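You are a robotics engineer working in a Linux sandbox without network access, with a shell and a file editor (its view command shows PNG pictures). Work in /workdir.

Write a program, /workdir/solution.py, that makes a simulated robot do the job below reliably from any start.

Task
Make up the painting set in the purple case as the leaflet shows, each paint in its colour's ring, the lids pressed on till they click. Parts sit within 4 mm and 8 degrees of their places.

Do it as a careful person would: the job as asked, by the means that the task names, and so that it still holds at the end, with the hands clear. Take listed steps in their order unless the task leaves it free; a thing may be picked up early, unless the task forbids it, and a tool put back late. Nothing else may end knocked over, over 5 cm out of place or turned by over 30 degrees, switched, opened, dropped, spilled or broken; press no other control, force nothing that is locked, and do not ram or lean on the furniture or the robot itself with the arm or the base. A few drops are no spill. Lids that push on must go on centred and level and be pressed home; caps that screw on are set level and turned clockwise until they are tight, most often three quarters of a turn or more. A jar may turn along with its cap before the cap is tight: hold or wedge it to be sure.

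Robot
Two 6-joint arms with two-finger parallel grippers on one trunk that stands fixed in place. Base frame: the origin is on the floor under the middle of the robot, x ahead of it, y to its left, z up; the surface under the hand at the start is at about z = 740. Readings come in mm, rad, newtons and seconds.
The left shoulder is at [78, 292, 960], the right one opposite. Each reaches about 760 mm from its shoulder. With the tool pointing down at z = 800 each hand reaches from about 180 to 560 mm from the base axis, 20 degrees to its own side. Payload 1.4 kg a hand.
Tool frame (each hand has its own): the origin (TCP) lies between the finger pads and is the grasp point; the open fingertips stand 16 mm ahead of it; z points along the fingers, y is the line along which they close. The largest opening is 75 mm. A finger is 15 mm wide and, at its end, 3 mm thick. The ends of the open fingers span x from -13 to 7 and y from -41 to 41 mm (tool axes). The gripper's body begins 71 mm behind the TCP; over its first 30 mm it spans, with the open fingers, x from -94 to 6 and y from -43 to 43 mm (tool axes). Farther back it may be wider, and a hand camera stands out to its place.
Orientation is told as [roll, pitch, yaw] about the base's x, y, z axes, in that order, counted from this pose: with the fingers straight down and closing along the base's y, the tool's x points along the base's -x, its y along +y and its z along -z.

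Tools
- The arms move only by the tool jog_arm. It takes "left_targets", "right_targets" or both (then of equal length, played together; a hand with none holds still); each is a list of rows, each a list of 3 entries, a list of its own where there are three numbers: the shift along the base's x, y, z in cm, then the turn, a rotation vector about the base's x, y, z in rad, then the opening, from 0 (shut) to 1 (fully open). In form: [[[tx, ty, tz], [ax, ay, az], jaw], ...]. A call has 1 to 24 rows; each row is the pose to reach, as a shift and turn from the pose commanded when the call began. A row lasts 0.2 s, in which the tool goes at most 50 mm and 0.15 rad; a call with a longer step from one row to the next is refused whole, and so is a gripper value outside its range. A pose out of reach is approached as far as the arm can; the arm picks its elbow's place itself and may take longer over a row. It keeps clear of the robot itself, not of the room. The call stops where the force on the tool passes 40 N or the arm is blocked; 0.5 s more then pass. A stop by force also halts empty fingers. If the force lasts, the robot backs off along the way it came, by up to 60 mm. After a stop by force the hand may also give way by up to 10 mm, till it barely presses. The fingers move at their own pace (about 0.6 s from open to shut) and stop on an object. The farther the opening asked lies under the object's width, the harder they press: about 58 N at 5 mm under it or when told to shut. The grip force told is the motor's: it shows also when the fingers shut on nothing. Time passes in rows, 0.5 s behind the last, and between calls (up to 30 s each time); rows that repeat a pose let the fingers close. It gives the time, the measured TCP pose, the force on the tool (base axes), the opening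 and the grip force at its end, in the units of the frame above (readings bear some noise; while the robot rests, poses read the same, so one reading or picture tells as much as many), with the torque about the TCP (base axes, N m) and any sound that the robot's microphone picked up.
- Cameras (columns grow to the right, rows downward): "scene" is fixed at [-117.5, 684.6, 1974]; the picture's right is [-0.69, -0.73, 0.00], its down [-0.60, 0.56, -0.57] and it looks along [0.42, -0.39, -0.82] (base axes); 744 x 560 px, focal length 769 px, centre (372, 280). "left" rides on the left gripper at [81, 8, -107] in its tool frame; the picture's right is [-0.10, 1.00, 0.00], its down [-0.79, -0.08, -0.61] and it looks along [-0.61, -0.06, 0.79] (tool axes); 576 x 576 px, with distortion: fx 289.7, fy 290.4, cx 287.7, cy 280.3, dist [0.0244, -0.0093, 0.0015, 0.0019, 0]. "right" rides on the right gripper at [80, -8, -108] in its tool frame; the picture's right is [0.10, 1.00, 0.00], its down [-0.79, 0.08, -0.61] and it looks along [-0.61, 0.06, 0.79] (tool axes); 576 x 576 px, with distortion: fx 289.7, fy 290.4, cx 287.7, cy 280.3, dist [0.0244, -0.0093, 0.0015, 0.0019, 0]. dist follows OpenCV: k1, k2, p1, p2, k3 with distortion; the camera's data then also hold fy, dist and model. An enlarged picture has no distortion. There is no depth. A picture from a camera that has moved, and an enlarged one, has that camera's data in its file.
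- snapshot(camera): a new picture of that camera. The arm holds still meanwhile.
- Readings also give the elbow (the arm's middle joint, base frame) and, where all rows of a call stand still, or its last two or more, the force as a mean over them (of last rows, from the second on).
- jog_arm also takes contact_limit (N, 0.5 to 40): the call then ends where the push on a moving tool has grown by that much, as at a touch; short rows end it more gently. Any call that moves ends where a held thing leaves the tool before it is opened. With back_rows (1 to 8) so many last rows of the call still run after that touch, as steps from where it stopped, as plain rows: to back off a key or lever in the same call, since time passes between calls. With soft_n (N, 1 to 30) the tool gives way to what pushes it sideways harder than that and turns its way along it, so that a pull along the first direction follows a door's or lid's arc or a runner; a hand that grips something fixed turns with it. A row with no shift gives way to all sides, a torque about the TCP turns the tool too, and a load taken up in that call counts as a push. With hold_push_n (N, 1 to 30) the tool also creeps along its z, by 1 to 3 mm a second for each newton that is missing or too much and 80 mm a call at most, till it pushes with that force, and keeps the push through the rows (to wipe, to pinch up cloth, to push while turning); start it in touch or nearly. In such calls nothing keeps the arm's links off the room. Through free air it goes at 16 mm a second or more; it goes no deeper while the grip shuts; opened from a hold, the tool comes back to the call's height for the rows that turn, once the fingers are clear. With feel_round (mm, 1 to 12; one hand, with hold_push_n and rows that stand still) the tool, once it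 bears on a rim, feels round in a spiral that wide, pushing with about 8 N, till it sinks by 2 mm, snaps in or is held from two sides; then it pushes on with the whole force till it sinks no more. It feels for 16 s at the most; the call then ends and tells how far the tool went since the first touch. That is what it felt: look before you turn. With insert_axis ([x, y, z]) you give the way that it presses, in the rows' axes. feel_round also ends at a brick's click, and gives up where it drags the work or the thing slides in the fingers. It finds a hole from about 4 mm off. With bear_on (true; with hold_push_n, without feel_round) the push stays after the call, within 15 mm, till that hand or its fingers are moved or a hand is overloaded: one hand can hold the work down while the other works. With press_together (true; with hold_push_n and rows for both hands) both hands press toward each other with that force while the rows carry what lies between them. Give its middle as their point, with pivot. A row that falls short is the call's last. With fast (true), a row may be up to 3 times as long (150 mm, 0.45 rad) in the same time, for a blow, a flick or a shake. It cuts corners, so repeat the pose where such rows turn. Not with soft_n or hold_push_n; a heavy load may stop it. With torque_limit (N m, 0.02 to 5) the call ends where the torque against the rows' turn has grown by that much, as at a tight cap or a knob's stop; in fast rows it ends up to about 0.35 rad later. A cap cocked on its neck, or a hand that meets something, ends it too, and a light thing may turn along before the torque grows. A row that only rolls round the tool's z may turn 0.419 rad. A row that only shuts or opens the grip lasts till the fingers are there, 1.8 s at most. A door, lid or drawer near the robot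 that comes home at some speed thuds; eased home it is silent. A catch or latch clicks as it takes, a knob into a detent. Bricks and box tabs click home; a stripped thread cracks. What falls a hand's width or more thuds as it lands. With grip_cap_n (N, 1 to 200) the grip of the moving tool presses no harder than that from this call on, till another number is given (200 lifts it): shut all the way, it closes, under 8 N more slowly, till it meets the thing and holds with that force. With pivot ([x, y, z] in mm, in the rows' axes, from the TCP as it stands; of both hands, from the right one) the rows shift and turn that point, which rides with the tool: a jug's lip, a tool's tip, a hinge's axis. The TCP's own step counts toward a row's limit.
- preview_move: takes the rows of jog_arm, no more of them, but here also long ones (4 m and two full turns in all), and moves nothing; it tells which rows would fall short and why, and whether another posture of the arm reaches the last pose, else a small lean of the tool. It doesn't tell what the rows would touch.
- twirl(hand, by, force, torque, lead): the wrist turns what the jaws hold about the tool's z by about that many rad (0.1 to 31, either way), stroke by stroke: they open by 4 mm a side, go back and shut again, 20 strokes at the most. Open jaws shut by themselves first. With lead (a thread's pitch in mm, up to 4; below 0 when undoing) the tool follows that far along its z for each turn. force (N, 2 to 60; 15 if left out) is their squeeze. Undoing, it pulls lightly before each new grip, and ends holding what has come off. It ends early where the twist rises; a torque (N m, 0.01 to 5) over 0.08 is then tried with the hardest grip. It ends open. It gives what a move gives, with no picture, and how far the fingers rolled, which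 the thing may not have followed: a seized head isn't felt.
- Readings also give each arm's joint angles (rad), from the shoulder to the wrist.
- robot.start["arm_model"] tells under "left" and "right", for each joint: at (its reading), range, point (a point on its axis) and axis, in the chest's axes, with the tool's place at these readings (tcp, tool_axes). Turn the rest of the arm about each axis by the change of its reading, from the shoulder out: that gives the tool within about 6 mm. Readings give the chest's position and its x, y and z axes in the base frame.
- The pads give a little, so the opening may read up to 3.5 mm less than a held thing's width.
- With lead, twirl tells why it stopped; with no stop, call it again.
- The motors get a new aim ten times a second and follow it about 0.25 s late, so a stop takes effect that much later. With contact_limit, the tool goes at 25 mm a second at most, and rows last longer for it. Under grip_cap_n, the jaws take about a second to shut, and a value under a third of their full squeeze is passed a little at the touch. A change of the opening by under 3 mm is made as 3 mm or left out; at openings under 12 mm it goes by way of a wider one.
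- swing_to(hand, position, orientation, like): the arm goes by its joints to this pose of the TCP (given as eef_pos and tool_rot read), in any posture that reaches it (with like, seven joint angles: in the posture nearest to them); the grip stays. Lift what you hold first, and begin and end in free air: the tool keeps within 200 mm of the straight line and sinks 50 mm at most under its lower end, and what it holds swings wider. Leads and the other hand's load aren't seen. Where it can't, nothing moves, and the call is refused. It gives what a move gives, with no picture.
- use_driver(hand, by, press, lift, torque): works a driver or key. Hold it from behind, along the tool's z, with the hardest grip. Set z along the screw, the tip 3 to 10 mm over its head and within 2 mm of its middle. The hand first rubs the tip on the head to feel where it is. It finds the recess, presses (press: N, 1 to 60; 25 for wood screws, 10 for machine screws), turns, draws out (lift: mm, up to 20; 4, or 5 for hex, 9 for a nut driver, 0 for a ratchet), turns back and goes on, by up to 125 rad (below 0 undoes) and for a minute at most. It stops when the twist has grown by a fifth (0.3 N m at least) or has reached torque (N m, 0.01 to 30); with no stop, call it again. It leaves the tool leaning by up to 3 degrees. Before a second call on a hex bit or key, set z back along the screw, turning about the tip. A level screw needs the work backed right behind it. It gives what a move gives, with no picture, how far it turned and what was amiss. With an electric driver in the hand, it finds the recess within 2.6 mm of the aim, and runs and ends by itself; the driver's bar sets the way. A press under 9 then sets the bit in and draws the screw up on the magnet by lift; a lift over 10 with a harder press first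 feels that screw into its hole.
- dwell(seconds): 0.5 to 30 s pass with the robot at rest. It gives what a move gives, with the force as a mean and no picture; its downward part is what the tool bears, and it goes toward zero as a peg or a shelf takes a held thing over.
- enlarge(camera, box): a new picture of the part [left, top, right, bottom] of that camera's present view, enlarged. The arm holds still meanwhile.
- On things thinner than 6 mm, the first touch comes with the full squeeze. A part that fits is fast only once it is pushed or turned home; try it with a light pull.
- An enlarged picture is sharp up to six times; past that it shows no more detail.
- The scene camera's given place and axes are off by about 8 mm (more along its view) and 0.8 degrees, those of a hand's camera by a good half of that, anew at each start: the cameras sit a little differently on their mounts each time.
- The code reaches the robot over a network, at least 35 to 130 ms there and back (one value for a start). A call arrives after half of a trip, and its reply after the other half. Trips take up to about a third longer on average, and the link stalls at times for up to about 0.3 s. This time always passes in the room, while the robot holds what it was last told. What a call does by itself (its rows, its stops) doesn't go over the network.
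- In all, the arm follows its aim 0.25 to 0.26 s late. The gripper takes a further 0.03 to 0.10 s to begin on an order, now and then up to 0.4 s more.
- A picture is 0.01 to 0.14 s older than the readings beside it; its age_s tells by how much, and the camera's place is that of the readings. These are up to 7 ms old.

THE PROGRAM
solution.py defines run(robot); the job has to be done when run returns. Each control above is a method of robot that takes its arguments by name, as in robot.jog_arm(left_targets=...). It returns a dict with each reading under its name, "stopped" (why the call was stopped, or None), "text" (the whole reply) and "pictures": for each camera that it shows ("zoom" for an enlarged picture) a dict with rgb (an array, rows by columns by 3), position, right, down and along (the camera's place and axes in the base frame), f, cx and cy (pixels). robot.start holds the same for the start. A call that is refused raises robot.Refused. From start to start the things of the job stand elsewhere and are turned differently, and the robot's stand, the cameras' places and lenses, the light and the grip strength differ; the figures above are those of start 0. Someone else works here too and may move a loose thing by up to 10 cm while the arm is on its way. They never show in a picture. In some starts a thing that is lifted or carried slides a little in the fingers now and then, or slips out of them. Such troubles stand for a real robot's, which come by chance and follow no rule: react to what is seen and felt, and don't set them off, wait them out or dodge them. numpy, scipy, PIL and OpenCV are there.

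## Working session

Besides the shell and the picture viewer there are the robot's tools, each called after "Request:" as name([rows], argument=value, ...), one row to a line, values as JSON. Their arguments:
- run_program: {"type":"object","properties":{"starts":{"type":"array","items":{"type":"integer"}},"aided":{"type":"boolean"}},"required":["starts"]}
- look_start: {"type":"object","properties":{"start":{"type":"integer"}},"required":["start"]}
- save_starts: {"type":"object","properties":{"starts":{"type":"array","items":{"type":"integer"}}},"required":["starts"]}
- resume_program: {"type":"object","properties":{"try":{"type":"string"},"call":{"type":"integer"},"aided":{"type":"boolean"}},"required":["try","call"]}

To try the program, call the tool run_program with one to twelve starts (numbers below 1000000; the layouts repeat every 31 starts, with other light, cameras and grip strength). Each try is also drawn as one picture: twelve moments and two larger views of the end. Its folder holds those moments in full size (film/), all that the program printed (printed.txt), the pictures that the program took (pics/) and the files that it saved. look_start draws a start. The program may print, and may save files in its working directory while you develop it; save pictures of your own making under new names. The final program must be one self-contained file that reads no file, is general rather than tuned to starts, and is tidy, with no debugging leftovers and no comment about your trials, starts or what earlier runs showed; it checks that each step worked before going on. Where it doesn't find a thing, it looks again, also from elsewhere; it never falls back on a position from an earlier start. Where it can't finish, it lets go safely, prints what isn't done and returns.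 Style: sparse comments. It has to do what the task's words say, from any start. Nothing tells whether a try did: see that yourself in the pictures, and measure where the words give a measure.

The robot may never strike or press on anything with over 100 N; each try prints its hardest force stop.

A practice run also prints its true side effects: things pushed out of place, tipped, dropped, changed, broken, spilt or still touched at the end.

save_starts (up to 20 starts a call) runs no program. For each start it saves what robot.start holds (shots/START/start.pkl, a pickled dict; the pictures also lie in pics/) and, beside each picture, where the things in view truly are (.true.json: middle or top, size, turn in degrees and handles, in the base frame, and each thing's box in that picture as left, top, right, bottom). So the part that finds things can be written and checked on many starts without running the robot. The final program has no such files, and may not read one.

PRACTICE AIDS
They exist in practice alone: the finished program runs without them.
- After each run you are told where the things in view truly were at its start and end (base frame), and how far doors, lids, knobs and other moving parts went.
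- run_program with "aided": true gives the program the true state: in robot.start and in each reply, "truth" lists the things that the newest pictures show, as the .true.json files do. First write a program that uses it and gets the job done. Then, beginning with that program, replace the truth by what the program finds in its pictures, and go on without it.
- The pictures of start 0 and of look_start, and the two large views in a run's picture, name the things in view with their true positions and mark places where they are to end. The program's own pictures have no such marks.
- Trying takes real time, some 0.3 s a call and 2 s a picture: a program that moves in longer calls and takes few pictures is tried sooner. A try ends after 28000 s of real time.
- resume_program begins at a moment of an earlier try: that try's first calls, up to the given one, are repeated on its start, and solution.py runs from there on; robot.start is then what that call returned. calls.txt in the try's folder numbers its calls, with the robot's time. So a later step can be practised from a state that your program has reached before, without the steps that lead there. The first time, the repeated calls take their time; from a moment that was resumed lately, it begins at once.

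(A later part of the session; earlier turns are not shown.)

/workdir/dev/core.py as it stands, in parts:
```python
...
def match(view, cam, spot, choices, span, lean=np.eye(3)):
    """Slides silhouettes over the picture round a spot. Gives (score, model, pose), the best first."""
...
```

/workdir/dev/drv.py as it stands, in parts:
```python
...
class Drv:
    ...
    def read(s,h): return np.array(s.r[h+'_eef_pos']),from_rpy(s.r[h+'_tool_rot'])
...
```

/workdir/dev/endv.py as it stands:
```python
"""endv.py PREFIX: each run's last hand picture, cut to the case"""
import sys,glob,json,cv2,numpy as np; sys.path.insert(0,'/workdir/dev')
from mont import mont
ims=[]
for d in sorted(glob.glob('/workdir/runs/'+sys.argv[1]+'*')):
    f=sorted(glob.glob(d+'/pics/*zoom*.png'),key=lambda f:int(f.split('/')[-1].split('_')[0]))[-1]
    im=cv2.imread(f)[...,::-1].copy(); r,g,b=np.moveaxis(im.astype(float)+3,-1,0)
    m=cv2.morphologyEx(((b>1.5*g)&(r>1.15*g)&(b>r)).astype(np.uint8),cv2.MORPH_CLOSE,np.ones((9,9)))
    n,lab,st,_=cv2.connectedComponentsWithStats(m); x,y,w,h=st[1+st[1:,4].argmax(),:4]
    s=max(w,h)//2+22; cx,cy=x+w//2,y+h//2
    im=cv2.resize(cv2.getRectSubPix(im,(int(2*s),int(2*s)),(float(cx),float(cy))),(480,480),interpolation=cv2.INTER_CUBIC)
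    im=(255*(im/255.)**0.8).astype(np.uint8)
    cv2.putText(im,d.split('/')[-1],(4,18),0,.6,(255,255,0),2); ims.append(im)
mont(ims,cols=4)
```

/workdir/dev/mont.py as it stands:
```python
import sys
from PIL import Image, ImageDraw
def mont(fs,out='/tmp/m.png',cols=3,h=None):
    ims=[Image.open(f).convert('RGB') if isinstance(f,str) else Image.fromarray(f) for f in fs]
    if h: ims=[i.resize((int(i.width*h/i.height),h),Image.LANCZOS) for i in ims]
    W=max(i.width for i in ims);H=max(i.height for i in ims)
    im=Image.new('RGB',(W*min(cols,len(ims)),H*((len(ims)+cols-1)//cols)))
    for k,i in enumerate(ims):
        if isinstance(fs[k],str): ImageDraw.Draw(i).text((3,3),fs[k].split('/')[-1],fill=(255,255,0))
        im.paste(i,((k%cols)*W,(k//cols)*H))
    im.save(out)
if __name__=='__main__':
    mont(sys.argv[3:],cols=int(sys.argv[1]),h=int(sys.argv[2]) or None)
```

Request:
run_program(starts=[218,219,220,223,226,228,230,231,232,233,234,235])

```text
start 218: the program ran to its end; ended at 770 s after 390 calls; force stops 0; side effects: none; picture: runs/045_start218/film.png
truly, at the start (base frame, mm): painting set case middle [512.0, 40.0, 749.0], turned 7.0 degrees; chunky plaster star middle [505.0, 277.0, 752.0], turned -11.0 degrees; chunky plaster butterfly middle [652.0, 337.0, 749.0], turned 167.0 degrees; chunky plaster daisy middle [319.0, 207.0, 749.0], turned 32.0 degrees; chunky plaster frog middle [377.0, 512.0, 749.0], turned -4.0 degrees; chunky plaster heart middle [704.0, 420.0, 749.0], turned 112.0 degrees; chunky plaster paw middle [393.0, 444.0, 751.0], turned 131.0 degrees; red paint pot middle [527.0, -154.0, 755.0], turned 100.0 degrees; yellow paint pot middle [484.0, -235.0, 755.0], turned 173.0 degrees; green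 paint pot middle [444.0, -130.0, 755.0], turned -81.0 degrees; blue paint pot middle [590.0, -389.0, 755.0], turned 162.0 degrees; pink paint pot middle [544.0, -232.0, 755.0], turned 142.0 degrees; chunky paint brush middle [289.0, 337.0, 757.0], turned 172.0 degrees; chunky paint brush middle [332.0, 331.0, 757.0], turned 172.0 degrees; paint pot lid middle [292.0, 39.0, 746.0], turned 70.0 degrees; paint pot lid middle [658.0, -250.0, 746.0], turned -142.0 degrees
truly, at the end (base frame, mm): painting set case middle [509.0, 41.0, 749.0], turned 7.0 degrees; chunky plaster star middle [444.0, 37.0, 757.0], turned -65.0 degrees; chunky plaster butterfly middle [508.0, 41.0, 757.0], turned 6.0 degrees; chunky plaster daisy middle [578.0, 51.0, 757.0], turned 67.0 degrees; chunky plaster frog middle [450.0, -27.0, 757.0], turned 7.0 degrees; chunky plaster heart middle [519.0, -21.0, 757.0], turned 7.0 degrees; chunky plaster paw middle [584.0, -11.0, 757.0], turned 2.0 degrees; red paint pot middle [389.0, 95.0, 763.0], turned 136.0 degrees; yellow paint pot middle [446.0, 102.0, 763.0], turned -139.0 degrees; green paint pot middle [502.0, 109.0, 763.0], turned -15.0 degrees; blue paint pot middle [557.0, 115.0, 763.0], turned -170.0 degrees; pink paint pot middle [613.0, 121.0, 763.0], turned -31.0 degrees; chunky paint brush middle [386.0, -3.0, 753.0], turned -173.0 degrees; chunky paint brush middle [640.0, 27.0, 753.0], turned 7.0 degrees; paint pot lid middle [389.0, 95.0, 775.0], turned 26.0 degrees; paint pot lid middle [613.0, 121.0, 775.0], turned -120.0 degrees
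lid: it is not where it was
The set is made up.

start 219: the program ran to its end; ended at 674 s after 342 calls; force stops 0; side effects: none; picture: runs/045_start219/film.png
truly, at the start (base frame, mm): painting set case middle [496.0, -15.0, 749.0], turned -90.0 degrees; chunky plaster star middle [325.0, 452.0, 749.0], turned 71.0 degrees; chunky plaster butterfly middle [660.0, 30.0, 749.0], turned -101.0 degrees; chunky plaster daisy middle [420.0, 267.0, 752.0], turned -28.0 degrees; chunky plaster frog middle [504.0, 479.0, 749.0], turned -108.0 degrees; chunky plaster heart middle [319.0, 63.0, 749.0], turned -57.0 degrees; chunky plaster paw middle [439.0, 390.0, 752.0], turned 106.0 degrees; red paint pot middle [438.0, -292.0, 755.0], turned -168.0 degrees; green paint pot middle [531.0, -415.0, 755.0], turned -150.0 degrees; blue paint pot middle [467.0, -236.0, 755.0], turned 30.0 degrees; pink paint pot middle [326.0, -369.0, 755.0], turned -6.0 degrees; chunky paint brush middle [304.0, 295.0, 757.0], turned -177.0 degrees; chunky paint brush middle [348.0, 297.0, 757.0], turned -177.0 degrees; paint pot lid middle [495.0, -358.0, 746.0], turned 4.0 degrees; paint pot lid middle [329.0, -53.0, 746.0], turned 165.0 degrees; paint pot lid middle [551.0, -295.0, 746.0], turned -32.0 degrees
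truly, at the end (base frame, mm): painting set case middle [494.0, -17.0, 749.0], turned -90.0 degrees; chunky plaster star middle [496.0, 52.0, 757.0], turned 54.0 degrees; chunky plaster butterfly middle [497.0, -16.0, 757.0], turned -90.0 degrees; chunky plaster daisy middle [497.0, -85.0, 757.0], turned 31.0 degrees; chunky plaster frog middle [433.0, 51.0, 757.0], turned -90.0 degrees; chunky plaster heart middle [432.0, -19.0, 757.0], turned -91.0 degrees; chunky plaster paw middle [435.0, -85.0, 757.0], turned -90.0 degrees; red paint pot middle [562.0, 96.0, 763.0], turned -125.0 degrees; yellow paint pot middle [562.0, 40.0, 763.0], turned 30.0 degrees; green paint pot middle [561.0, -16.0, 763.0], turned -131.0 degrees; blue paint pot middle [562.0, -72.0, 763.0], turned 42.0 degrees; pink paint pot middle [562.0, -128.0, 763.0], turned -44.0 degrees; chunky paint brush middle [467.0, -146.0, 753.0], turned -90.0 degrees; chunky paint brush middle [466.0, 111.0, 753.0], turned -90.0 degrees; paint pot lid middle [562.0, -72.0, 775.0], turned -25.0 degrees; paint pot lid middle [562.0, 40.0, 775.0], turned 125.0 degrees
The set is made up.

start 220: the program ran to its end; ended at 651 s after 327 calls; force stops 0; side effects: none; picture: runs/045_start220/film.png
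truly, at the start (base frame, mm): painting set case middle [469.0, 25.0, 749.0], turned -90.0 degrees; chunky plaster star middle [626.0, 272.0, 749.0], turned -27.0 degrees; chunky plaster butterfly middle [435.0, 387.0, 752.0], turned -86.0 degrees; chunky plaster daisy middle [575.0, 412.0, 751.0], turned -92.0 degrees; chunky plaster frog middle [317.0, 468.0, 749.0], turned 173.0 degrees; chunky plaster heart middle [311.0, 123.0, 749.0], turned -154.0 degrees; chunky plaster paw middle [446.0, 482.0, 749.0], turned 123.0 degrees; red paint pot middle [573.0, -334.0, 755.0], turned -76.0 degrees; yellow paint pot middle [616.0, 69.0, 755.0], turned -174.0 degrees; green paint pot middle [403.0, -289.0, 755.0], turned 113.0 degrees; blue paint pot middle [471.0, -318.0, 755.0], turned -89.0 degrees; pink paint pot middle [733.0, -258.0, 755.0], turned 163.0 degrees; chunky paint brush middle [295.0, 312.0, 757.0], turned -177.0 degrees; chunky paint brush middle [339.0, 314.0, 757.0], turned -177.0 degrees; paint pot lid middle [345.0, -244.0, 746.0], turned 97.0 degrees; paint pot lid middle [469.0, -200.0, 746.0], turned -10.0 degrees
truly, at the end (base frame, mm): painting set case middle [466.0, 25.0, 749.0], turned -90.0 degrees; chunky plaster star middle [471.0, 93.0, 757.0], turned -90.0 degrees; chunky plaster butterfly middle [468.0, 25.0, 757.0], turned -90.0 degrees; chunky plaster daisy middle [470.0, -44.0, 757.0], turned 150.0 degrees; chunky plaster frog middle [406.0, 92.0, 757.0], turned -88.0 degrees; chunky plaster heart middle [404.0, 24.0, 757.0], turned -90.0 degrees; chunky plaster paw middle [406.0, -42.0, 757.0], turned -90.0 degrees; red paint pot middle [533.0, 137.0, 763.0], turned -48.0 degrees; yellow paint pot middle [535.0, 82.0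, 763.0], turned 98.0 degrees; green paint pot middle [535.0, 26.0, 763.0], turned 125.0 degrees; blue paint pot middle [534.0, -31.0, 763.0], turned -68.0 degrees; pink paint pot middle [534.0, -87.0, 763.0], turned 118.0 degrees; chunky paint brush middle [438.0, -104.0, 753.0], turned -90.0 degrees; chunky paint brush middle [437.0, 152.0, 753.0], turned -90.0 degrees; paint pot lid middle [534.0, -31.0, 775.0], turned 67.0 degrees; paint pot lid middle [534.0, -87.0, 775.0], turned -89.0 degrees
butterfly: it is not where it was
The set is made up.

start 223: the program ran to its end; ended at 758 s after 373 calls; force stops 0; side effects: none; picture: runs/045_start223/film.png
truly, at the start (base frame, mm): painting set case middle [419.0, 75.0, 749.0], turned -90.0 degrees; chunky plaster star middle [629.0, 511.0, 749.0], turned -34.0 degrees; chunky plaster butterfly middle [607.0, 71.0, 749.0], turned 142.0 degrees; chunky plaster daisy middle [295.0, 531.0, 749.0], turned -39.0 degrees; chunky plaster frog middle [581.0, 198.0, 749.0], turned 118.0 degrees; chunky plaster heart middle [251.0, 171.0, 749.0], turned 8.0 degrees; chunky plaster paw middle [551.0, 441.0, 751.0], turned 137.0 degrees; red paint pot middle [502.0, -152.0, 755.0], turned -141.0 degrees; yellow paint pot middle [378.0, -234.0, 755.0], turned -24.0 degrees; green paint pot middle [627.0, -52.0, 755.0], turned -46.0 degrees; blue paint pot middle [264.0, 47.0, 755.0], turned -75.0 degrees; pink paint pot middle [252.0, -224.0, 755.0], turned -60.0 degrees; chunky paint brush middle [272.0, 400.0, 757.0], turned -174.0 degrees; chunky paint brush middle [316.0, 405.0, 757.0], turned -174.0 degrees; paint pot lid middle [249.0, -68.0, 746.0], turned 59.0 degrees; paint pot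 lid middle [660.0, -230.0, 746.0], turned -151.0 degrees
truly, at the end (base frame, mm): painting set case middle [418.0, 74.0, 749.0], turned -90.0 degrees; chunky plaster star middle [422.0, 139.0, 757.0], turned -163.0 degrees; chunky plaster butterfly middle [420.0, 75.0, 757.0], turned -90.0 degrees; chunky plaster daisy middle [420.0, 6.0, 757.0], turned -150.0 degrees; chunky plaster frog middle [357.0, 143.0, 757.0], turned -90.0 degrees; chunky plaster heart middle [355.0, 72.0, 757.0], turned -90.0 degrees; chunky plaster paw middle [357.0, 7.0, 757.0], turned -88.0 degrees; red paint pot middle [486.0, 186.0, 763.0], turned 179.0 degrees; yellow paint pot middle [486.0, 130.0, 763.0], turned 16.0 degrees; green paint pot middle [486.0, 75.0, 763.0], turned -76.0 degrees; blue paint pot middle [485.0, 19.0, 763.0], turned -15.0 degrees; pink paint pot middle [486.0, -37.0, 763.0], turned -91.0 degrees; chunky paint brush middle [389.0, -53.0, 753.0], turned -90.0 degrees; chunky paint brush middle [389.0, 202.0, 753.0], turned -90.0 degrees; paint pot lid middle [486.0, 186.0, 775.0], turned 18.0 degrees; paint pot lid middle [486.0, 75.0, 775.0], turned -161.0 degrees
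The set is made up.

start 226: the program ran to its end; ended at 752 s after 379 calls; force stops 0; side effects: none; picture: runs/045_start226/film.png
truly, at the start (base frame, mm): painting set case middle [489.0, 75.0, 749.0], turned -96.0 degrees; chunky plaster star middle [476.0, 434.0, 752.0], turned 21.0 degrees; chunky plaster butterfly middle [318.0, 200.0, 749.0], turned 84.0 degrees; chunky plaster daisy middle [584.0, 471.0, 752.0], turned 134.0 degrees; chunky plaster frog middle [660.0, 137.0, 749.0], turned -40.0 degrees; chunky plaster heart middle [658.0, 338.0, 749.0], turned 83.0 degrees; chunky plaster paw middle [487.0, 518.0, 752.0], turned -3.0 degrees; red paint pot middle [468.0, -287.0, 755.0], turned 77.0 degrees; yellow paint pot middle [518.0, -360.0, 755.0], turned 177.0 degrees; green paint pot middle [544.0, -148.0, 755.0], turned 85.0 degrees; blue paint pot middle [449.0, -182.0, 755.0], turned -81.0 degrees; pink paint pot middle [316.0, -72.0, 755.0], turned -84.0 degrees; chunky paint brush middle [296.0, 425.0, 757.0], turned 172.0 degrees; chunky paint brush middle [339.0, 419.0, 757.0], turned 172.0 degrees; paint pot lid middle [522.0, -198.0, 746.0], turned 0.0 degrees; paint pot lid middle [570.0, -261.0, 746.0], turned -128.0 degrees
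truly, at the end (base frame, mm): painting set case middle [487.0, 73.0, 749.0], turned -97.0 degrees; chunky plaster star middle [498.0, 142.0, 757.0], turned -26.0 degrees; chunky plaster butterfly middle [488.0, 74.0, 757.0], turned -97.0 degrees; chunky plaster daisy middle [482.0, 5.0, 757.0], turned 24.0 degrees; chunky plaster frog middle [435.0, 147.0, 757.0], turned -98.0 degrees; chunky plaster heart middle [425.0, 78.0, 757.0], turned -97.0 degrees; chunky plaster paw middle [420.0, 13.0, 757.0], turned -96.0 degrees; red paint pot middle [567.0, 176.0, 763.0], turned 170.0 degrees; yellow paint pot middle [561.0, 122.0, 763.0], turned -138.0 degrees; green paint pot middle [555.0, 66.0, 763.0], turned 121.0 degrees; blue paint pot middle [548.0, 11.0, 763.0], turned -56.0 degrees; pink paint pot middle [542.0, -45.0, 763.0], turned -59.0 degrees; chunky paint brush middle [473.0, 204.0, 753.0], turned 83.0 degrees; chunky paint brush middle [444.0, -51.0, 753.0], turned 83.0 degrees; paint pot lid middle [561.0, 122.0, 775.0], turned 83.0 degrees; paint pot lid middle [542.0, -45.0, 775.0], turned -174.0 degrees
The set is made up.

start 228: the program ran to its end; ended at 624 s after 311 calls; force stops 0; side effects: none; picture: runs/045_start228/film.png
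truly, at the start (base frame, mm): painting set case middle [463.0, 108.0, 749.0], turned 164.0 degrees; chunky plaster star middle [445.0, 329.0, 752.0], turned -18.0 degrees; chunky plaster butterfly middle [347.0, 522.0, 749.0], turned -118.0 degrees; chunky plaster daisy middle [665.0, 380.0, 749.0], turned 109.0 degrees; chunky plaster frog middle [411.0, 394.0, 752.0], turned -170.0 degrees; chunky plaster heart middle [512.0, 463.0, 752.0], turned -128.0 degrees; chunky plaster paw middle [649.0, 496.0, 749.0], turned -149.0 degrees; red paint pot middle [526.0, -110.0, 755.0], turned -43.0 degrees; yellow paint pot middle [635.0, -278.0, 755.0], turned -65.0 degrees; green paint pot middle [285.0, -76.0, 755.0], turned -90.0 degrees; blue paint pot middle [407.0, -81.0, 755.0], turned -71.0 degrees; pink paint pot middle [606.0, -187.0, 755.0], turned -139.0 degrees; chunky paint brush middle [285.0, 335.0, 757.0], turned -180.0 degrees; chunky paint brush middle [329.0, 335.0, 757.0], turned -180.0 degrees; paint pot lid middle [411.0, -169.0, 746.0], turned -51.0 degrees; paint pot lid middle [624.0, -85.0, 746.0], turned -99.0 degrees
truly, at the end (base frame, mm): painting set case middle [463.0, 108.0, 749.0], turned 164.0 degrees; chunky plaster star middle [529.0, 88.0, 757.0], turned -52.0 degrees; chunky plaster butterfly middle [464.0, 105.0, 757.0], turned 164.0 degrees; chunky plaster daisy middle [396.0, 122.0, 757.0], turned 44.0 degrees; chunky plaster frog middle [544.0, 146.0, 757.0], turned 163.0 degrees; chunky plaster heart middle [478.0, 169.0, 757.0], turned 164.0 degrees; chunky plaster paw middle [413.0, 183.0, 757.0], turned 164.0 degrees; red paint pot middle [552.0, 13.0, 763.0], turned -29.0 degrees; yellow paint pot middle [497.0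, 27.0, 763.0], turned -80.0 degrees; green paint pot middle [443.0, 42.0, 763.0], turned 133.0 degrees; blue paint pot middle [390.0, 58.0, 763.0], turned 98.0 degrees; pink paint pot middle [336.0, 73.0, 763.0], turned -175.0 degrees; chunky paint brush middle [593.0, 101.0, 753.0], turned -16.0 degrees; chunky paint brush middle [347.0, 170.0, 753.0], turned 165.0 degrees; paint pot lid middle [443.0, 42.0, 775.0], turned 43.0 degrees; paint pot lid middle [552.0, 13.0, 775.0], turned -155.0 degrees
daisy: it is not where it was
The set is made up.

start 230: the program ran to its end; ended at 697 s after 354 calls; force stops 0; side effects: none; picture: runs/045_start230/film.png
truly, at the start (base frame, mm): painting set case middle [488.0, 72.0, 749.0], turned -89.0 degrees; chunky plaster star middle [348.0, 559.0, 749.0], turned 103.0 degrees; chunky plaster butterfly middle [322.0, 164.0, 749.0], turned 140.0 degrees; chunky plaster daisy middle [628.0, 476.0, 749.0], turned -47.0 degrees; chunky plaster frog middle [426.0, 382.0, 752.0], turned 85.0 degrees; chunky plaster heart middle [654.0, 194.0, 749.0], turned -67.0 degrees; chunky plaster paw middle [422.0, 461.0, 752.0], turned -32.0 degrees; red paint pot middle [767.0, -170.0, 755.0], turned 116.0 degrees; yellow paint pot middle [325.0, -108.0, 755.0], turned -64.0 degrees; green paint pot middle [372.0, -160.0, 755.0], turned -5.0 degrees; blue paint pot middle [576.0, -203.0, 755.0], turned 166.0 degrees; pink paint pot middle [668.0, -169.0, 755.0], turned -156.0 degrees; chunky paint brush middle [311.0, 330.0, 757.0], turned -162.0 degrees; chunky paint brush middle [352.0, 344.0, 757.0], turned -162.0 degrees; paint pot lid middle [462.0, -174.0, 746.0], turned 21.0 degrees; paint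 pot lid middle [653.0, -66.0, 746.0], turned -120.0 degrees
truly, at the end (base frame, mm): painting set case middle [486.0, 71.0, 749.0], turned -90.0 degrees; chunky plaster star middle [488.0, 140.0, 757.0], turned 54.0 degrees; chunky plaster butterfly middle [488.0, 72.0, 757.0], turned -90.0 degrees; chunky plaster daisy middle [490.0, 2.0, 757.0], turned -150.0 degrees; chunky plaster frog middle [426.0, 139.0, 757.0], turned -89.0 degrees; chunky plaster heart middle [423.0, 69.0, 757.0], turned -90.0 degrees; chunky plaster paw middle [427.0, 3.0, 757.0], turned -90.0 degrees; red paint pot middle [553.0, 182.0, 763.0], turned -2.0 degrees; yellow paint pot middle [553.0, 127.0, 763.0], turned -142.0 degrees; green paint pot middle [554.0, 72.0, 763.0], turned 36.0 degrees; blue paint pot middle [554.0, 16.0, 763.0], turned -164.0 degrees; pink paint pot middle [554.0, -41.0, 763.0], turned 164.0 degrees; chunky paint brush middle [458.0, -57.0, 753.0], turned -90.0 degrees; chunky paint brush middle [456.0, 198.0, 753.0], turned -90.0 degrees; paint pot lid middle [553.0, 127.0, 775.0], turned -19.0 degrees; paint pot lid middle [554.0, 72.0, 775.0], turned -130.0 degrees
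The set is made up.

start 231: the program ran to its end; ended at 736 s after 352 calls; force stops 0; side effects: none; picture: runs/045_start231/film.png
truly, at the start (base frame, mm): painting set case middle [499.0, 68.0, 749.0], turned -90.0 degrees; chunky plaster star middle [654.0, 301.0, 749.0], turned 120.0 degrees; chunky plaster butterfly middle [329.0, 280.0, 749.0], turned 18.0 degrees; chunky plaster daisy middle [443.0, 453.0, 752.0], turned 18.0 degrees; chunky plaster frog middle [506.0, 372.0, 752.0], turned -81.0 degrees; chunky plaster heart middle [322.0, 124.0, 749.0], turned 75.0 degrees; chunky plaster paw middle [375.0, 543.0, 749.0], turned 27.0 degrees; red paint pot middle [302.0, -132.0, 755.0], turned -138.0 degrees; yellow paint pot middle [316.0, -230.0, 755.0], turned 15.0 degrees; green paint pot middle [636.0, -51.0, 755.0], turned 169.0 degrees; blue paint pot middle [675.0, 108.0, 755.0], turned -56.0 degrees; pink paint pot middle [531.0, -190.0, 755.0], turned 105.0 degrees; chunky paint brush middle [304.0, 392.0, 757.0], turned -162.0 degrees; chunky paint brush middle [346.0, 405.0, 757.0], turned -162.0 degrees; paint pot lid middle [653.0, -176.0, 746.0], turned 177.0 degrees; paint pot lid middle [376.0, -318.0, 746.0], turned -144.0 degrees
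truly, at the end (base frame, mm): painting set case middle [495.0, 69.0, 749.0], turned -90.0 degrees; chunky plaster star middle [497.0, 137.0, 757.0], turned 54.0 degrees; chunky plaster butterfly middle [497.0, 69.0, 757.0], turned -90.0 degrees; chunky plaster daisy middle [498.0, 0.0, 757.0], turned -90.0 degrees; chunky plaster frog middle [437.0, 137.0, 757.0], turned -89.0 degrees; chunky plaster heart middle [433.0, 66.0, 757.0], turned -90.0 degrees; chunky plaster paw middle [435.0, 0.0, 757.0], turned -90.0 degrees; red paint pot middle [563.0, 180.0, 763.0], turned -68.0 degrees; yellow paint pot middle [563.0, 125.0, 763.0], turned -8.0 degrees; green paint pot middle [563.0, 69.0, 763.0], turned -169.0 degrees; blue paint pot middle [564.0, 13.0, 763.0], turned -112.0 degrees; pink paint pot middle [563.0, -43.0, 763.0], turned 87.0 degrees; chunky paint brush middle [466.0, -60.0, 753.0], turned -90.0 degrees; chunky paint brush middle [466.0, 197.0, 753.0], turned 90.0 degrees; paint pot lid middle [564.0, 13.0, 775.0], turned 157.0 degrees; paint pot lid middle [563.0, 69.0, 775.0], turned -154.0 degrees
green: it is not where it was
The set is made up.

start 232: the program ran to its end; ended at 659 s after 333 calls; force stops 0; side effects: none; picture: runs/045_start232/film.png
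truly, at the start (base frame, mm): painting set case middle [463.0, 32.0, 749.0], turned -86.0 degrees; chunky plaster star middle [311.0, 467.0, 749.0], turned -40.0 degrees; chunky plaster butterfly middle [300.0, 226.0, 749.0], turned -30.0 degrees; chunky plaster daisy middle [508.0, 464.0, 751.0], turned 95.0 degrees; chunky plaster frog middle [426.0, 246.0, 752.0], turned -4.0 degrees; chunky plaster heart middle [585.0, 258.0, 751.0], turned 2.0 degrees; chunky plaster paw middle [628.0, 389.0, 749.0], turned -110.0 degrees; red paint pot middle [659.0, -281.0, 755.0], turned -173.0 degrees; yellow paint pot middle [448.0, -384.0, 755.0], turned -121.0 degrees; green paint pot middle [497.0, -302.0, 755.0], turned -84.0 degrees; blue paint pot middle [421.0, -215.0, 755.0], turned 74.0 degrees; pink paint pot middle [621.0, -344.0, 755.0], turned -140.0 degrees; chunky paint brush middle [328.0, 350.0, 757.0], turned 176.0 degrees; chunky paint brush middle [372.0, 347.0, 757.0], turned 176.0 degrees; paint pot lid middle [302.0, 0.0, 746.0], turned 103.0 degrees; paint pot lid middle [657.0, -33.0, 746.0], turned 136.0 degrees
truly, at the end (base frame, mm): painting set case middle [461.0, 31.0, 749.0], turned -86.0 degrees; chunky plaster star middle [463.0, 100.0, 757.0], turned -87.0 degrees; chunky plaster butterfly middle [463.0, 31.0, 757.0], turned -87.0 degrees; chunky plaster daisy middle [469.0, -37.0, 757.0], turned -26.0 degrees; chunky plaster frog middle [398.0, 95.0, 757.0], turned -85.0 degrees; chunky plaster heart middle [399.0, 24.0, 757.0], turned -85.0 degrees; chunky plaster paw middle [406.0, -40.0, 757.0], turned -86.0 degrees; red paint pot middle [522.0, 147.0, 763.0], turned -128.0 degrees; yellow paint pot middle [526.0, 92.0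, 763.0], turned -97.0 degrees; green paint pot middle [528.0, 35.0, 763.0], turned -62.0 degrees; blue paint pot middle [532.0, -20.0, 763.0], turned 101.0 degrees; pink paint pot middle [536.0, -76.0, 763.0], turned 177.0 degrees; chunky paint brush middle [424.0, 157.0, 753.0], turned -86.0 degrees; chunky paint brush middle [441.0, -99.0, 753.0], turned -86.0 degrees; paint pot lid middle [528.0, 35.0, 775.0], turned -13.0 degrees; paint pot lid middle [522.0, 147.0, 775.0], turned 121.0 degrees
The set is made up.

start 233: the program ran to its end; ended at 776 s after 389 calls; force stops 0; side effects: none; picture: runs/045_start233/film.png
truly, at the start (base frame, mm): painting set case middle [506.0, -19.0, 749.0], turned -88.0 degrees; chunky plaster star middle [493.0, 223.0, 752.0], turned -159.0 degrees; chunky plaster butterfly middle [672.0, -58.0, 749.0], turned 108.0 degrees; chunky plaster daisy middle [538.0, 390.0, 752.0], turned 102.0 degrees; chunky plaster frog middle [353.0, 91.0, 749.0], turned -60.0 degrees; chunky plaster heart middle [481.0, 299.0, 752.0], turned 18.0 degrees; chunky plaster paw middle [761.0, 247.0, 749.0], turned -40.0 degrees; red paint pot middle [573.0, -350.0, 755.0], turned 111.0 degrees; yellow paint pot middle [353.0, -380.0, 755.0], turned 88.0 degrees; green paint pot middle [683.0, -246.0, 755.0], turned 170.0 degrees; blue paint pot middle [619.0, -449.0, 755.0], turned -101.0 degrees; pink paint pot middle [469.0, -275.0, 755.0], turned 104.0 degrees; chunky paint brush middle [345.0, 285.0, 757.0], turned -171.0 degrees; chunky paint brush middle [388.0, 292.0, 757.0], turned -171.0 degrees; paint pot lid middle [684.0, -180.0, 746.0], turned -6.0 degrees; paint pot lid middle [486.0, -415.0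, 746.0], turned -79.0 degrees
truly, at the end (base frame, mm): painting set case middle [500.0, -19.0, 749.0], turned -88.0 degrees; chunky plaster star middle [500.0, 48.0, 757.0], turned 128.0 degrees; chunky plaster butterfly middle [502.0, -17.0, 757.0], turned -88.0 degrees; chunky plaster daisy middle [506.0, -88.0, 757.0], turned -27.0 degrees; chunky plaster frog middle [438.0, 47.0, 757.0], turned -88.0 degrees; chunky plaster heart middle [437.0, -23.0, 757.0], turned -88.0 degrees; chunky plaster paw middle [443.0, -90.0, 757.0], turned -87.0 degrees; red paint pot middle [563.0, 95.0, 763.0], turned 155.0 degrees; yellow paint pot middle [566.0, 40.0, 763.0], turned 51.0 degrees; green paint pot middle [568.0, -16.0, 763.0], turned 165.0 degrees; blue paint pot middle [570.0, -72.0, 763.0], turned -114.0 degrees; pink paint pot middle [572.0, -128.0, 763.0], turned 91.0 degrees; chunky paint brush middle [477.0, -149.0, 753.0], turned -88.0 degrees; chunky paint brush middle [466.0, 107.0, 753.0], turned -88.0 degrees; paint pot lid middle [566.0, 40.0, 775.0], turned -22.0 degrees; paint pot lid middle [572.0, -128.0, 775.0], turned -150.0 degrees
butterfly: it is not where it was
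The set is made up.

start 234: the program ran to its end; ended at 705 s after 364 calls; force stops 0; side effects: none; picture: runs/045_start234/film.png
truly, at the start (base frame, mm): painting set case middle [531.0, 127.0, 749.0], turned -90.0 degrees; chunky plaster star middle [730.0, 502.0, 749.0], turned 82.0 degrees; chunky plaster butterfly middle [712.0, 282.0, 749.0], turned -121.0 degrees; chunky plaster daisy middle [355.0, 264.0, 749.0], turned -162.0 degrees; chunky plaster frog middle [574.0, 444.0, 752.0], turned 90.0 degrees; chunky plaster heart middle [705.0, 376.0, 749.0], turned 43.0 degrees; chunky plaster paw middle [374.0, 594.0, 749.0], turned -162.0 degrees; red paint pot middle [545.0, -186.0, 755.0], turned 145.0 degrees; yellow paint pot middle [378.0, 48.0, 755.0], turned -124.0 degrees; green paint pot middle [363.0, -200.0, 755.0], turned 156.0 degrees; blue paint pot middle [706.0, 149.0, 755.0], turned -102.0 degrees; pink paint pot middle [758.0, -147.0, 755.0], turned 162.0 degrees; chunky paint brush middle [353.0, 450.0, 757.0], turned -167.0 degrees; chunky paint brush middle [396.0, 460.0, 757.0], turned -167.0 degrees; paint pot lid middle [340.0, 192.0, 746.0], turned -68.0 degrees; paint pot lid middle [607.0, -126.0, 746.0], turned 77.0 degrees
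truly, at the end (base frame, mm): painting set case middle [530.0, 127.0, 749.0], turned -89.0 degrees; chunky plaster star middle [533.0, 196.0, 757.0], turned -17.0 degrees; chunky plaster butterfly middle [533.0, 129.0, 757.0], turned -89.0 degrees; chunky plaster daisy middle [533.0, 60.0, 757.0], turned 91.0 degrees; chunky plaster frog middle [469.0, 193.0, 757.0], turned -90.0 degrees; chunky plaster heart middle [467.0, 126.0, 757.0], turned -88.0 degrees; chunky plaster paw middle [471.0, 59.0, 757.0], turned -89.0 degrees; red paint pot middle [596.0, 239.0, 763.0], turned 117.0 degrees; yellow paint pot middle [598.0, 183.0, 763.0], turned -164.0 degrees; green paint pot middle [598.0, 127.0, 763.0], turned 156.0 degrees; blue paint pot middle [598.0, 71.0, 763.0], turned -172.0 degrees; pink paint pot middle [599.0, 16.0, 763.0], turned 132.0 degrees; chunky paint brush middle [502.0, -2.0, 753.0], turned -90.0 degrees; chunky paint brush middle [501.0, 254.0, 753.0], turned -90.0 degrees; paint pot lid middle [596.0, 239.0, 775.0], turned -167.0 degrees; paint pot lid middle [599.0, 16.0, 775.0], turned 37.0 degrees
butterfly: it does not show between the fingers
The set is made up.

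start 235: the program ran to its end; ended at 643 s after 321 calls; force stops 0; side effects: none; picture: runs/045_start235/film.png
truly, at the start (base frame, mm): painting set case middle [469.0, 25.0, 749.0], turned -90.0 degrees; chunky plaster star middle [417.0, 369.0, 752.0], turned -12.0 degrees; chunky plaster butterfly middle [312.0, 87.0, 749.0], turned -11.0 degrees; chunky plaster daisy middle [699.0, 378.0, 749.0], turned -112.0 degrees; chunky plaster frog middle [546.0, 399.0, 752.0], turned 32.0 degrees; chunky plaster heart middle [371.0, 500.0, 749.0], turned 100.0 degrees; chunky plaster paw middle [420.0, 263.0, 752.0], turned 17.0 degrees; red paint pot middle [561.0, -274.0, 755.0], turned -170.0 degrees; green paint pot middle [296.0, -156.0, 755.0], turned 39.0 degrees; blue paint pot middle [531.0, -419.0, 755.0], turned 136.0 degrees; pink paint pot middle [558.0, -337.0, 755.0], turned 105.0 degrees; chunky paint brush middle [286.0, 352.0, 757.0], turned -175.0 degrees; chunky paint brush middle [329.0, 356.0, 757.0], turned -175.0 degrees; paint pot lid middle [299.0, -344.0, 746.0], turned 69.0 degrees; paint pot lid middle [599.0, -193.0, 746.0], turned -62.0 degrees; paint pot lid middle [458.0, -213.0, 746.0], turned -171.0 degrees
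truly, at the end (base frame, mm): painting set case middle [466.0, 24.0, 749.0], turned -90.0 degrees; chunky plaster star middle [471.0, 92.0, 757.0], turned -90.0 degrees; chunky plaster butterfly middle [468.0, 24.0, 757.0], turned -90.0 degrees; chunky plaster daisy middle [469.0, -45.0, 757.0], turned 150.0 degrees; chunky plaster frog middle [407.0, 91.0, 757.0], turned -88.0 degrees; chunky plaster heart middle [403.0, 23.0, 757.0], turned -90.0 degrees; chunky plaster paw middle [405.0, -45.0, 757.0], turned -90.0 degrees; red paint pot middle [534.0, 136.0, 763.0], turned -129.0 degrees; yellow paint pot middle [534.0, 81.0, 763.0], turned 117.0 degrees; green paint pot middle [534.0, 24.0, 763.0], turned -10.0 degrees; blue paint pot middle [534.0, -31.0, 763.0], turned 148.0 degrees; pink paint pot middle [534.0, -88.0, 763.0], turned 66.0 degrees; chunky paint brush middle [438.0, -105.0, 753.0], turned -90.0 degrees; chunky paint brush middle [437.0, 151.0, 753.0], turned 97.0 degrees; paint pot lid middle [534.0, -31.0, 775.0], turned 28.0 degrees; paint pot lid middle [534.0, 81.0, 775.0], turned -91.0 degrees
The set is made up.
```

```bash
cd /workdir; python3 dev/endv.py 045; ls runs/045_start235 runs/045_start235/film
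```

```text
runs/045_start235:
calls.txt
film
film.png
pics
printed.txt
solution.py

runs/045_start235/film:
00_0s.png
01_30s.png
02_52s.png
03_106s.png
04_137s.png
05_178s.png
06_215s.png
07_274s.png
08_348s.png
09_439s.png
10_515s.png
11_643s.png
```

View /tmp/m.png

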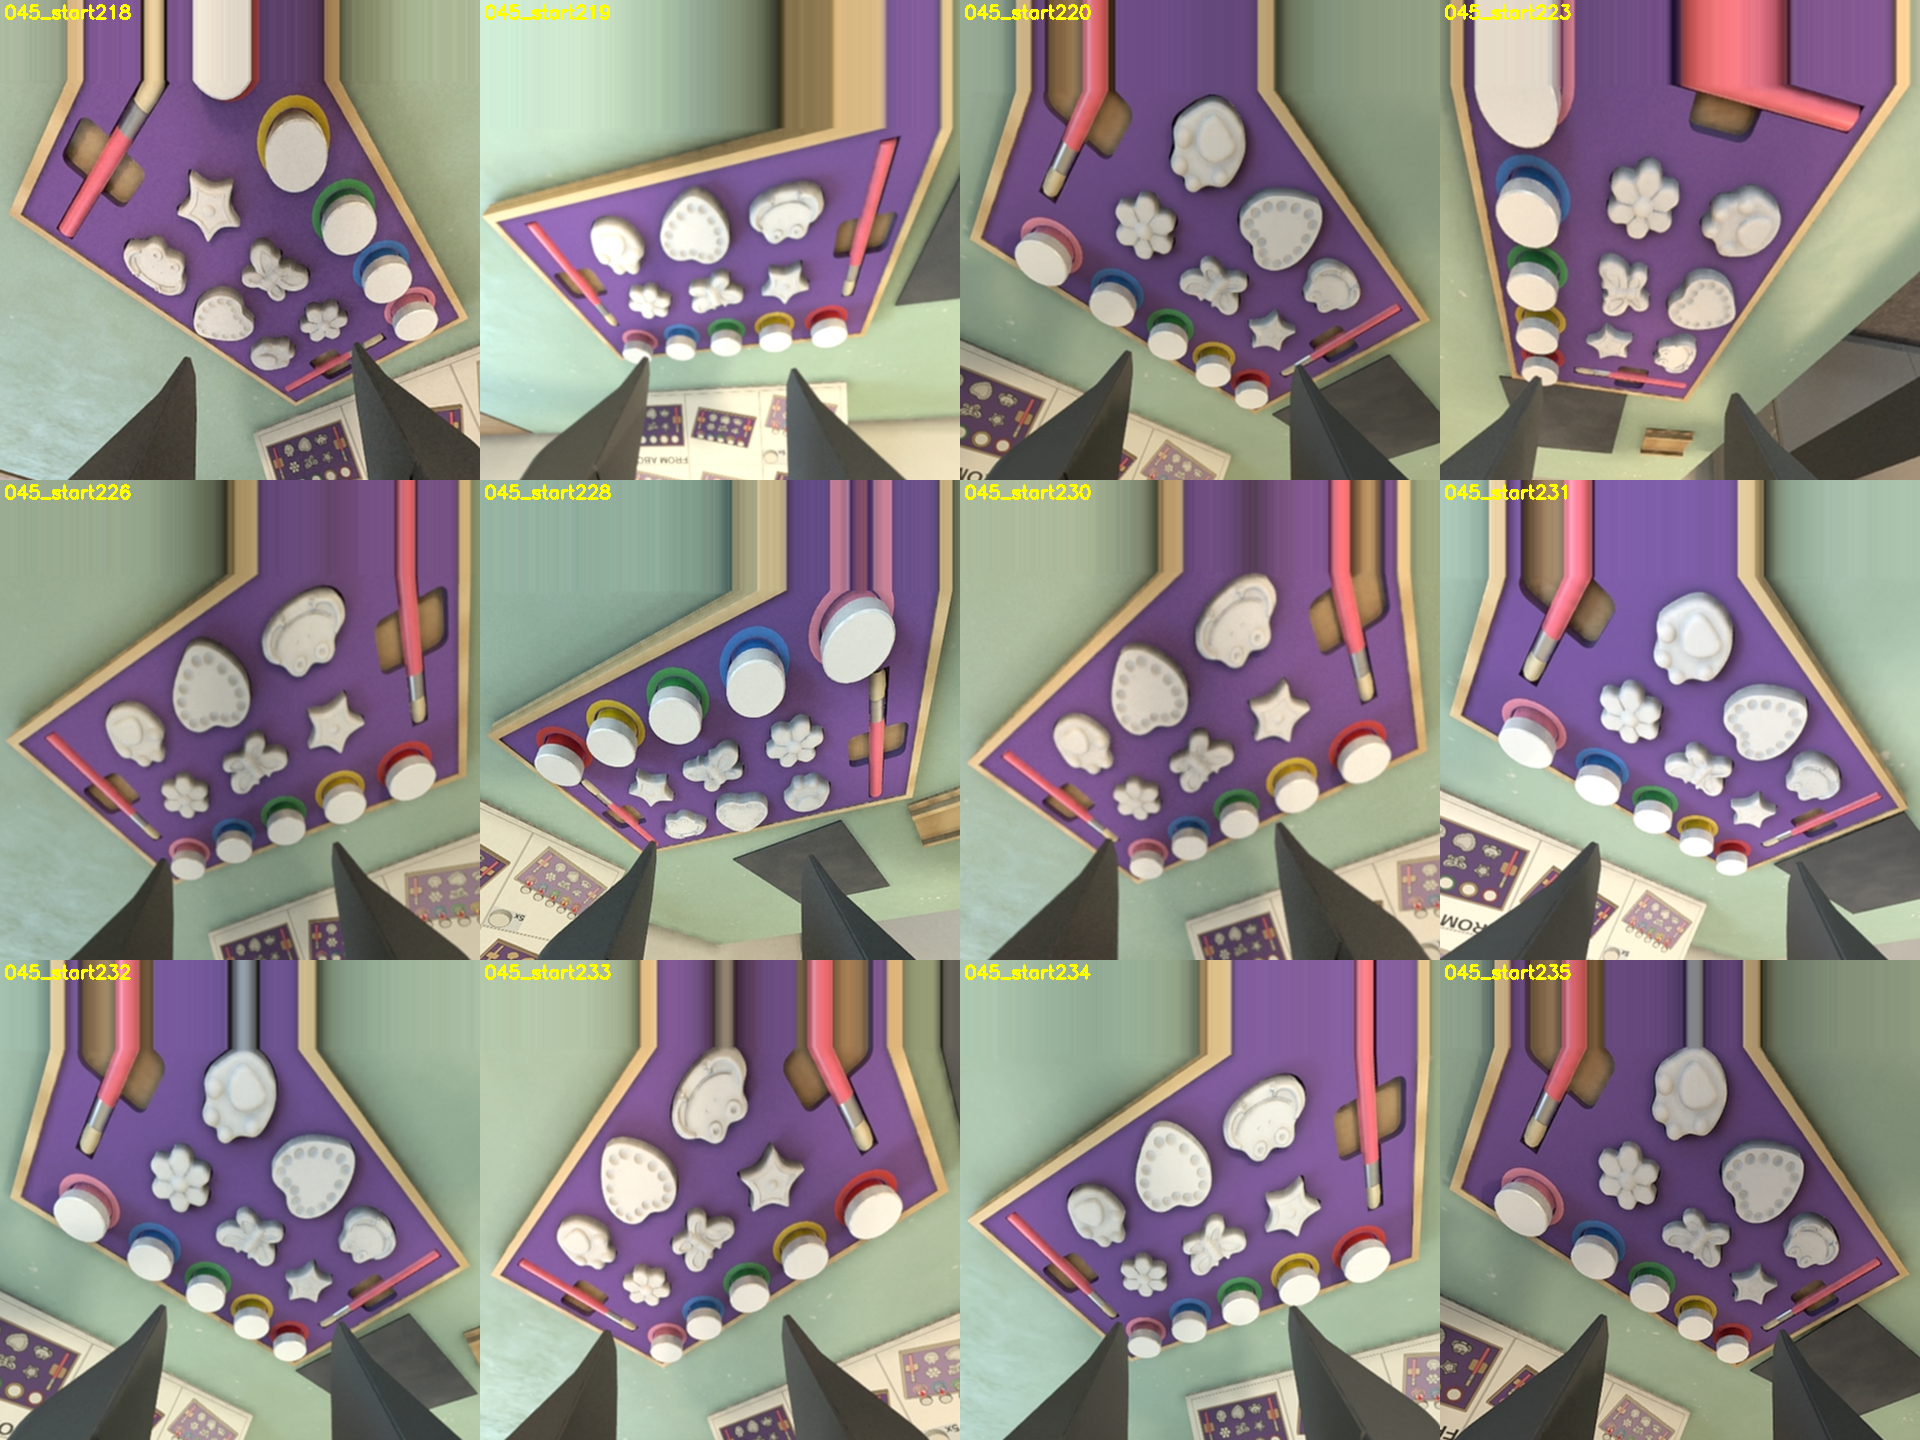

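View /workdir/runs/045_start235/film.png

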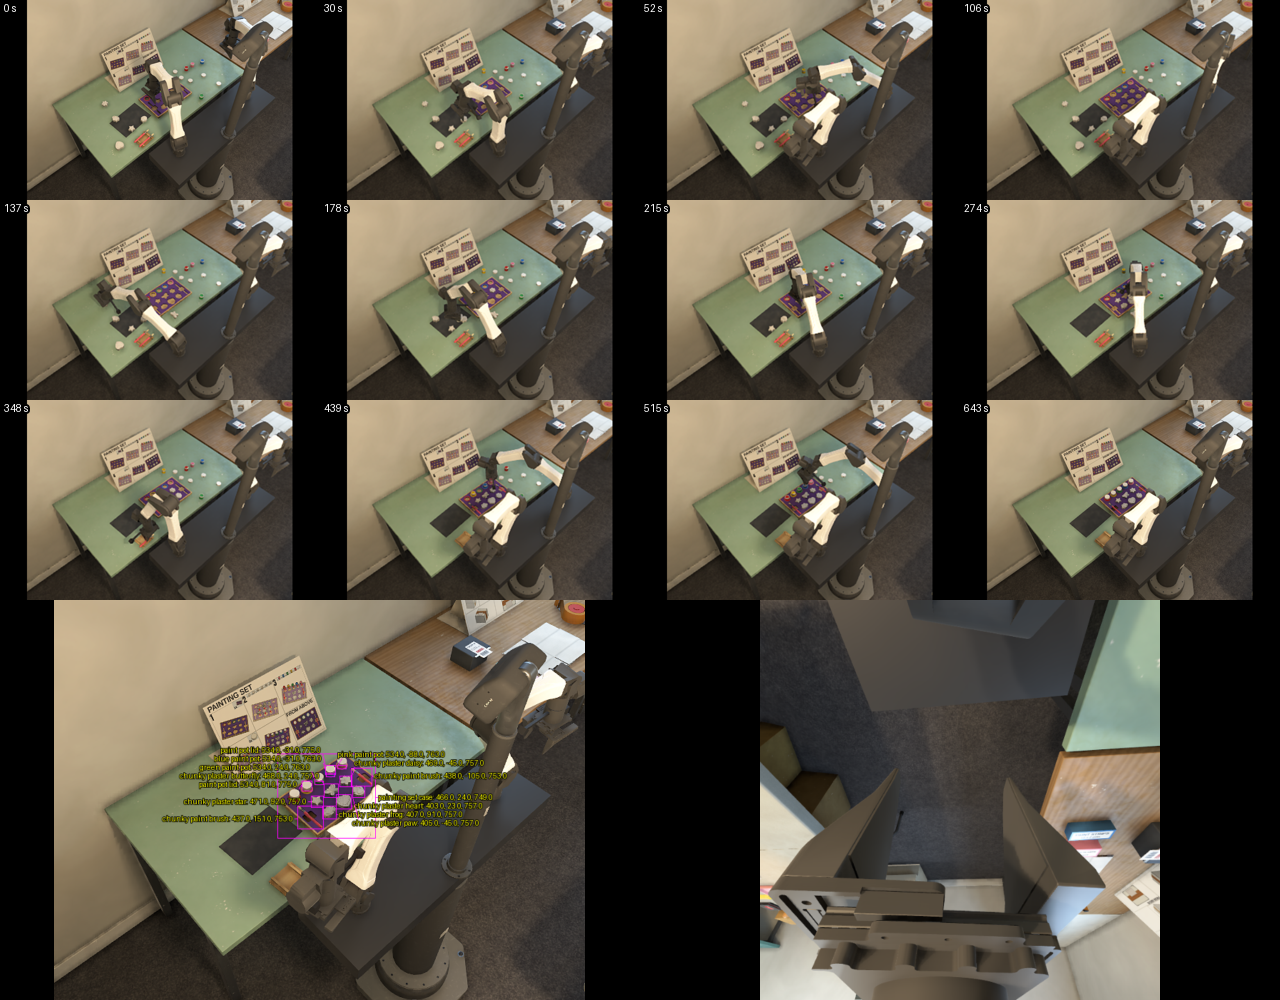

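```bash
cd /workdir; cat > dev/mg.py <<'E'
"""mg.py PREFIX: thin margins in the notes"""
import sys,glob,re,collections
for d in sorted(glob.glob('/workdir/runs/'+sys.argv[1]+'*')):
    L=open(d+'/notes.txt').read().splitlines(); out=[]
    run=0; last=None
    for l in L:
        m=re.match(r'\[(\d+)\] (.*)',l)
        if not m: continue
        n,t=m.groups(); w=t.split()
        if w[0]=='EDGE':
            run=run+1 if last==w[1] else 1; last=w[1]
            if run>=3: out.append(f'{n}:edge{run} {w[1]}')
        if w[0]=='gripped': last=None
        if w[0]=='PRESS' and w[1]!='22': out.append(f'{n}:press{w[1]}')
        if w[0] in('REGRIP','DRAG','SWING','OUT','STOP'): out.append(f'{n}:{w[0]}')
        if w[0]=='no': out.append(f'{n}:nocase')
        if w[0]=='seated' and min(float(w[-3]),(1+float(w[-1]))/2)<0.55: out.append(f'{n}:seated {w[1]} {w[-3]} {w[-1]}')
        if w[0]=='in' and float(w[-3])+float(w[-2])<1.0: out.append(f'{n}:inhand {w[-3]} {w[-2]}')
        if w[0]=='confirm' and float(w[-3])+float(w[-2])<1.0: out.append(f'{n}:confirm {w[1]} {w[-3]} {w[-2]}')
        if w[0]=='lying' and float(w[-3])<0.7: out.append(f'{n}:lying {w[1]} {w[-3]}')
        if w[0]=='rough':
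            r=float(w[-1]); up=float(w[-2])>0
            if w[1]=='lid' and up and r>28 or w[1]!='lid' and up and r<22: out.append(f'{n}:rough {w[1]} {r}')
        if w[0]=='SETBACK': out.append(f'{n}:SET {" ".join(w[1:5])}')
    print(d[-8:],'; '.join(out))
E
python3 dev/mg.py 044
```

```text
start154 80:REGRIP; 124:SET heart it is not; 183:DRAG; 185:DRAG; 187:DRAG; 211:REGRIP
start155 56:DRAG; 58:DRAG; 60:DRAG; 80:nocase; 85:nocase; 86:edge3 star; 89:nocase; 94:nocase; 95:edge4 star; 150:STOP; 151:SET daisy stopped in row; 151:SET daisy it has left; 204:DRAG; 206:DRAG; 208:DRAG; 221:REGRIP; 266:seated yellow 0.69 -1.00
start159 16:SWING; 43:seated yellow 0.00 0.00; 45:seated yellow 0.00 0.00; 47:seated yellow 0.00 0.00; 49:seated yellow 0.00 0.00; 54:seated yellow 0.00 0.00; 56:seated yellow 0.00 0.00; 58:seated yellow 0.18 -1.00; 61:seated yellow 0.24 -1.00; 63:seated yellow 0.21 -1.00; 79:DRAG; 81:DRAG; 83:DRAG; 204:SET red it is not; 244:seated red 0.68 -1.00; 374:STOP
start160 68:DRAG; 70:DRAG; 72:DRAG; 82:DRAG; 84:DRAG; 86:DRAG; 98:STOP; 99:SET daisy stopped in row; 130:REGRIP; 195:REGRIP; 245:DRAG; 247:DRAG; 249:DRAG; 277:REGRIP
start162 132:REGRIP; 206:DRAG; 208:DRAG; 210:DRAG
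start163 43:seated yellow 0.13 -0.49; 45:seated yellow 0.10 0.00; 47:seated yellow 0.00 0.00; 52:seated yellow 0.00 0.00; 54:seated yellow 0.00 0.00; 56:seated yellow 0.00 0.00; 60:seated yellow 0.11 -0.66; 65:seated yellow 0.00 0.00; 68:seated yellow 0.14 -0.64; 70:seated yellow 0.00 0.00; 72:seated yellow 0.25 -0.28; 74:seated yellow 0.00 0.00; 76:seated yellow 0.17 -0.90; 78:seated yellow 0.00 0.00; 173:SET frog it is not; 288:nocase; 293:nocase; 303:DRAG; 305:DRAG; 307:DRAG; 391:seated lid 1.00 0.00
start165 100:DRAG; 102:DRAG; 104:DRAG; 112:DRAG; 114:DRAG; 116:DRAG; 213:SET brush there is no; 309:nocase; 314:nocase; 399:STOP; 408:confirm lid 0.27 0.71; 418:STOP; 421:seated lid 0.52 1.00
start167 
start176 43:SET frog it is not; 318:confirm red 0.00 0.00; 324:seated lid 0.84 0.00
start181 57:STOP; 58:SET frog stopped in row
start183 109:REGRIP; 309:edge3 lid
start184 44:seated red 0.13 0.00; 48:seated red 0.00 0.00; 50:seated red 0.00 0.00; 61:seated green 0.22 -0.63; 63:seated green 0.12 -0.59; 74:SET heart it is not
```

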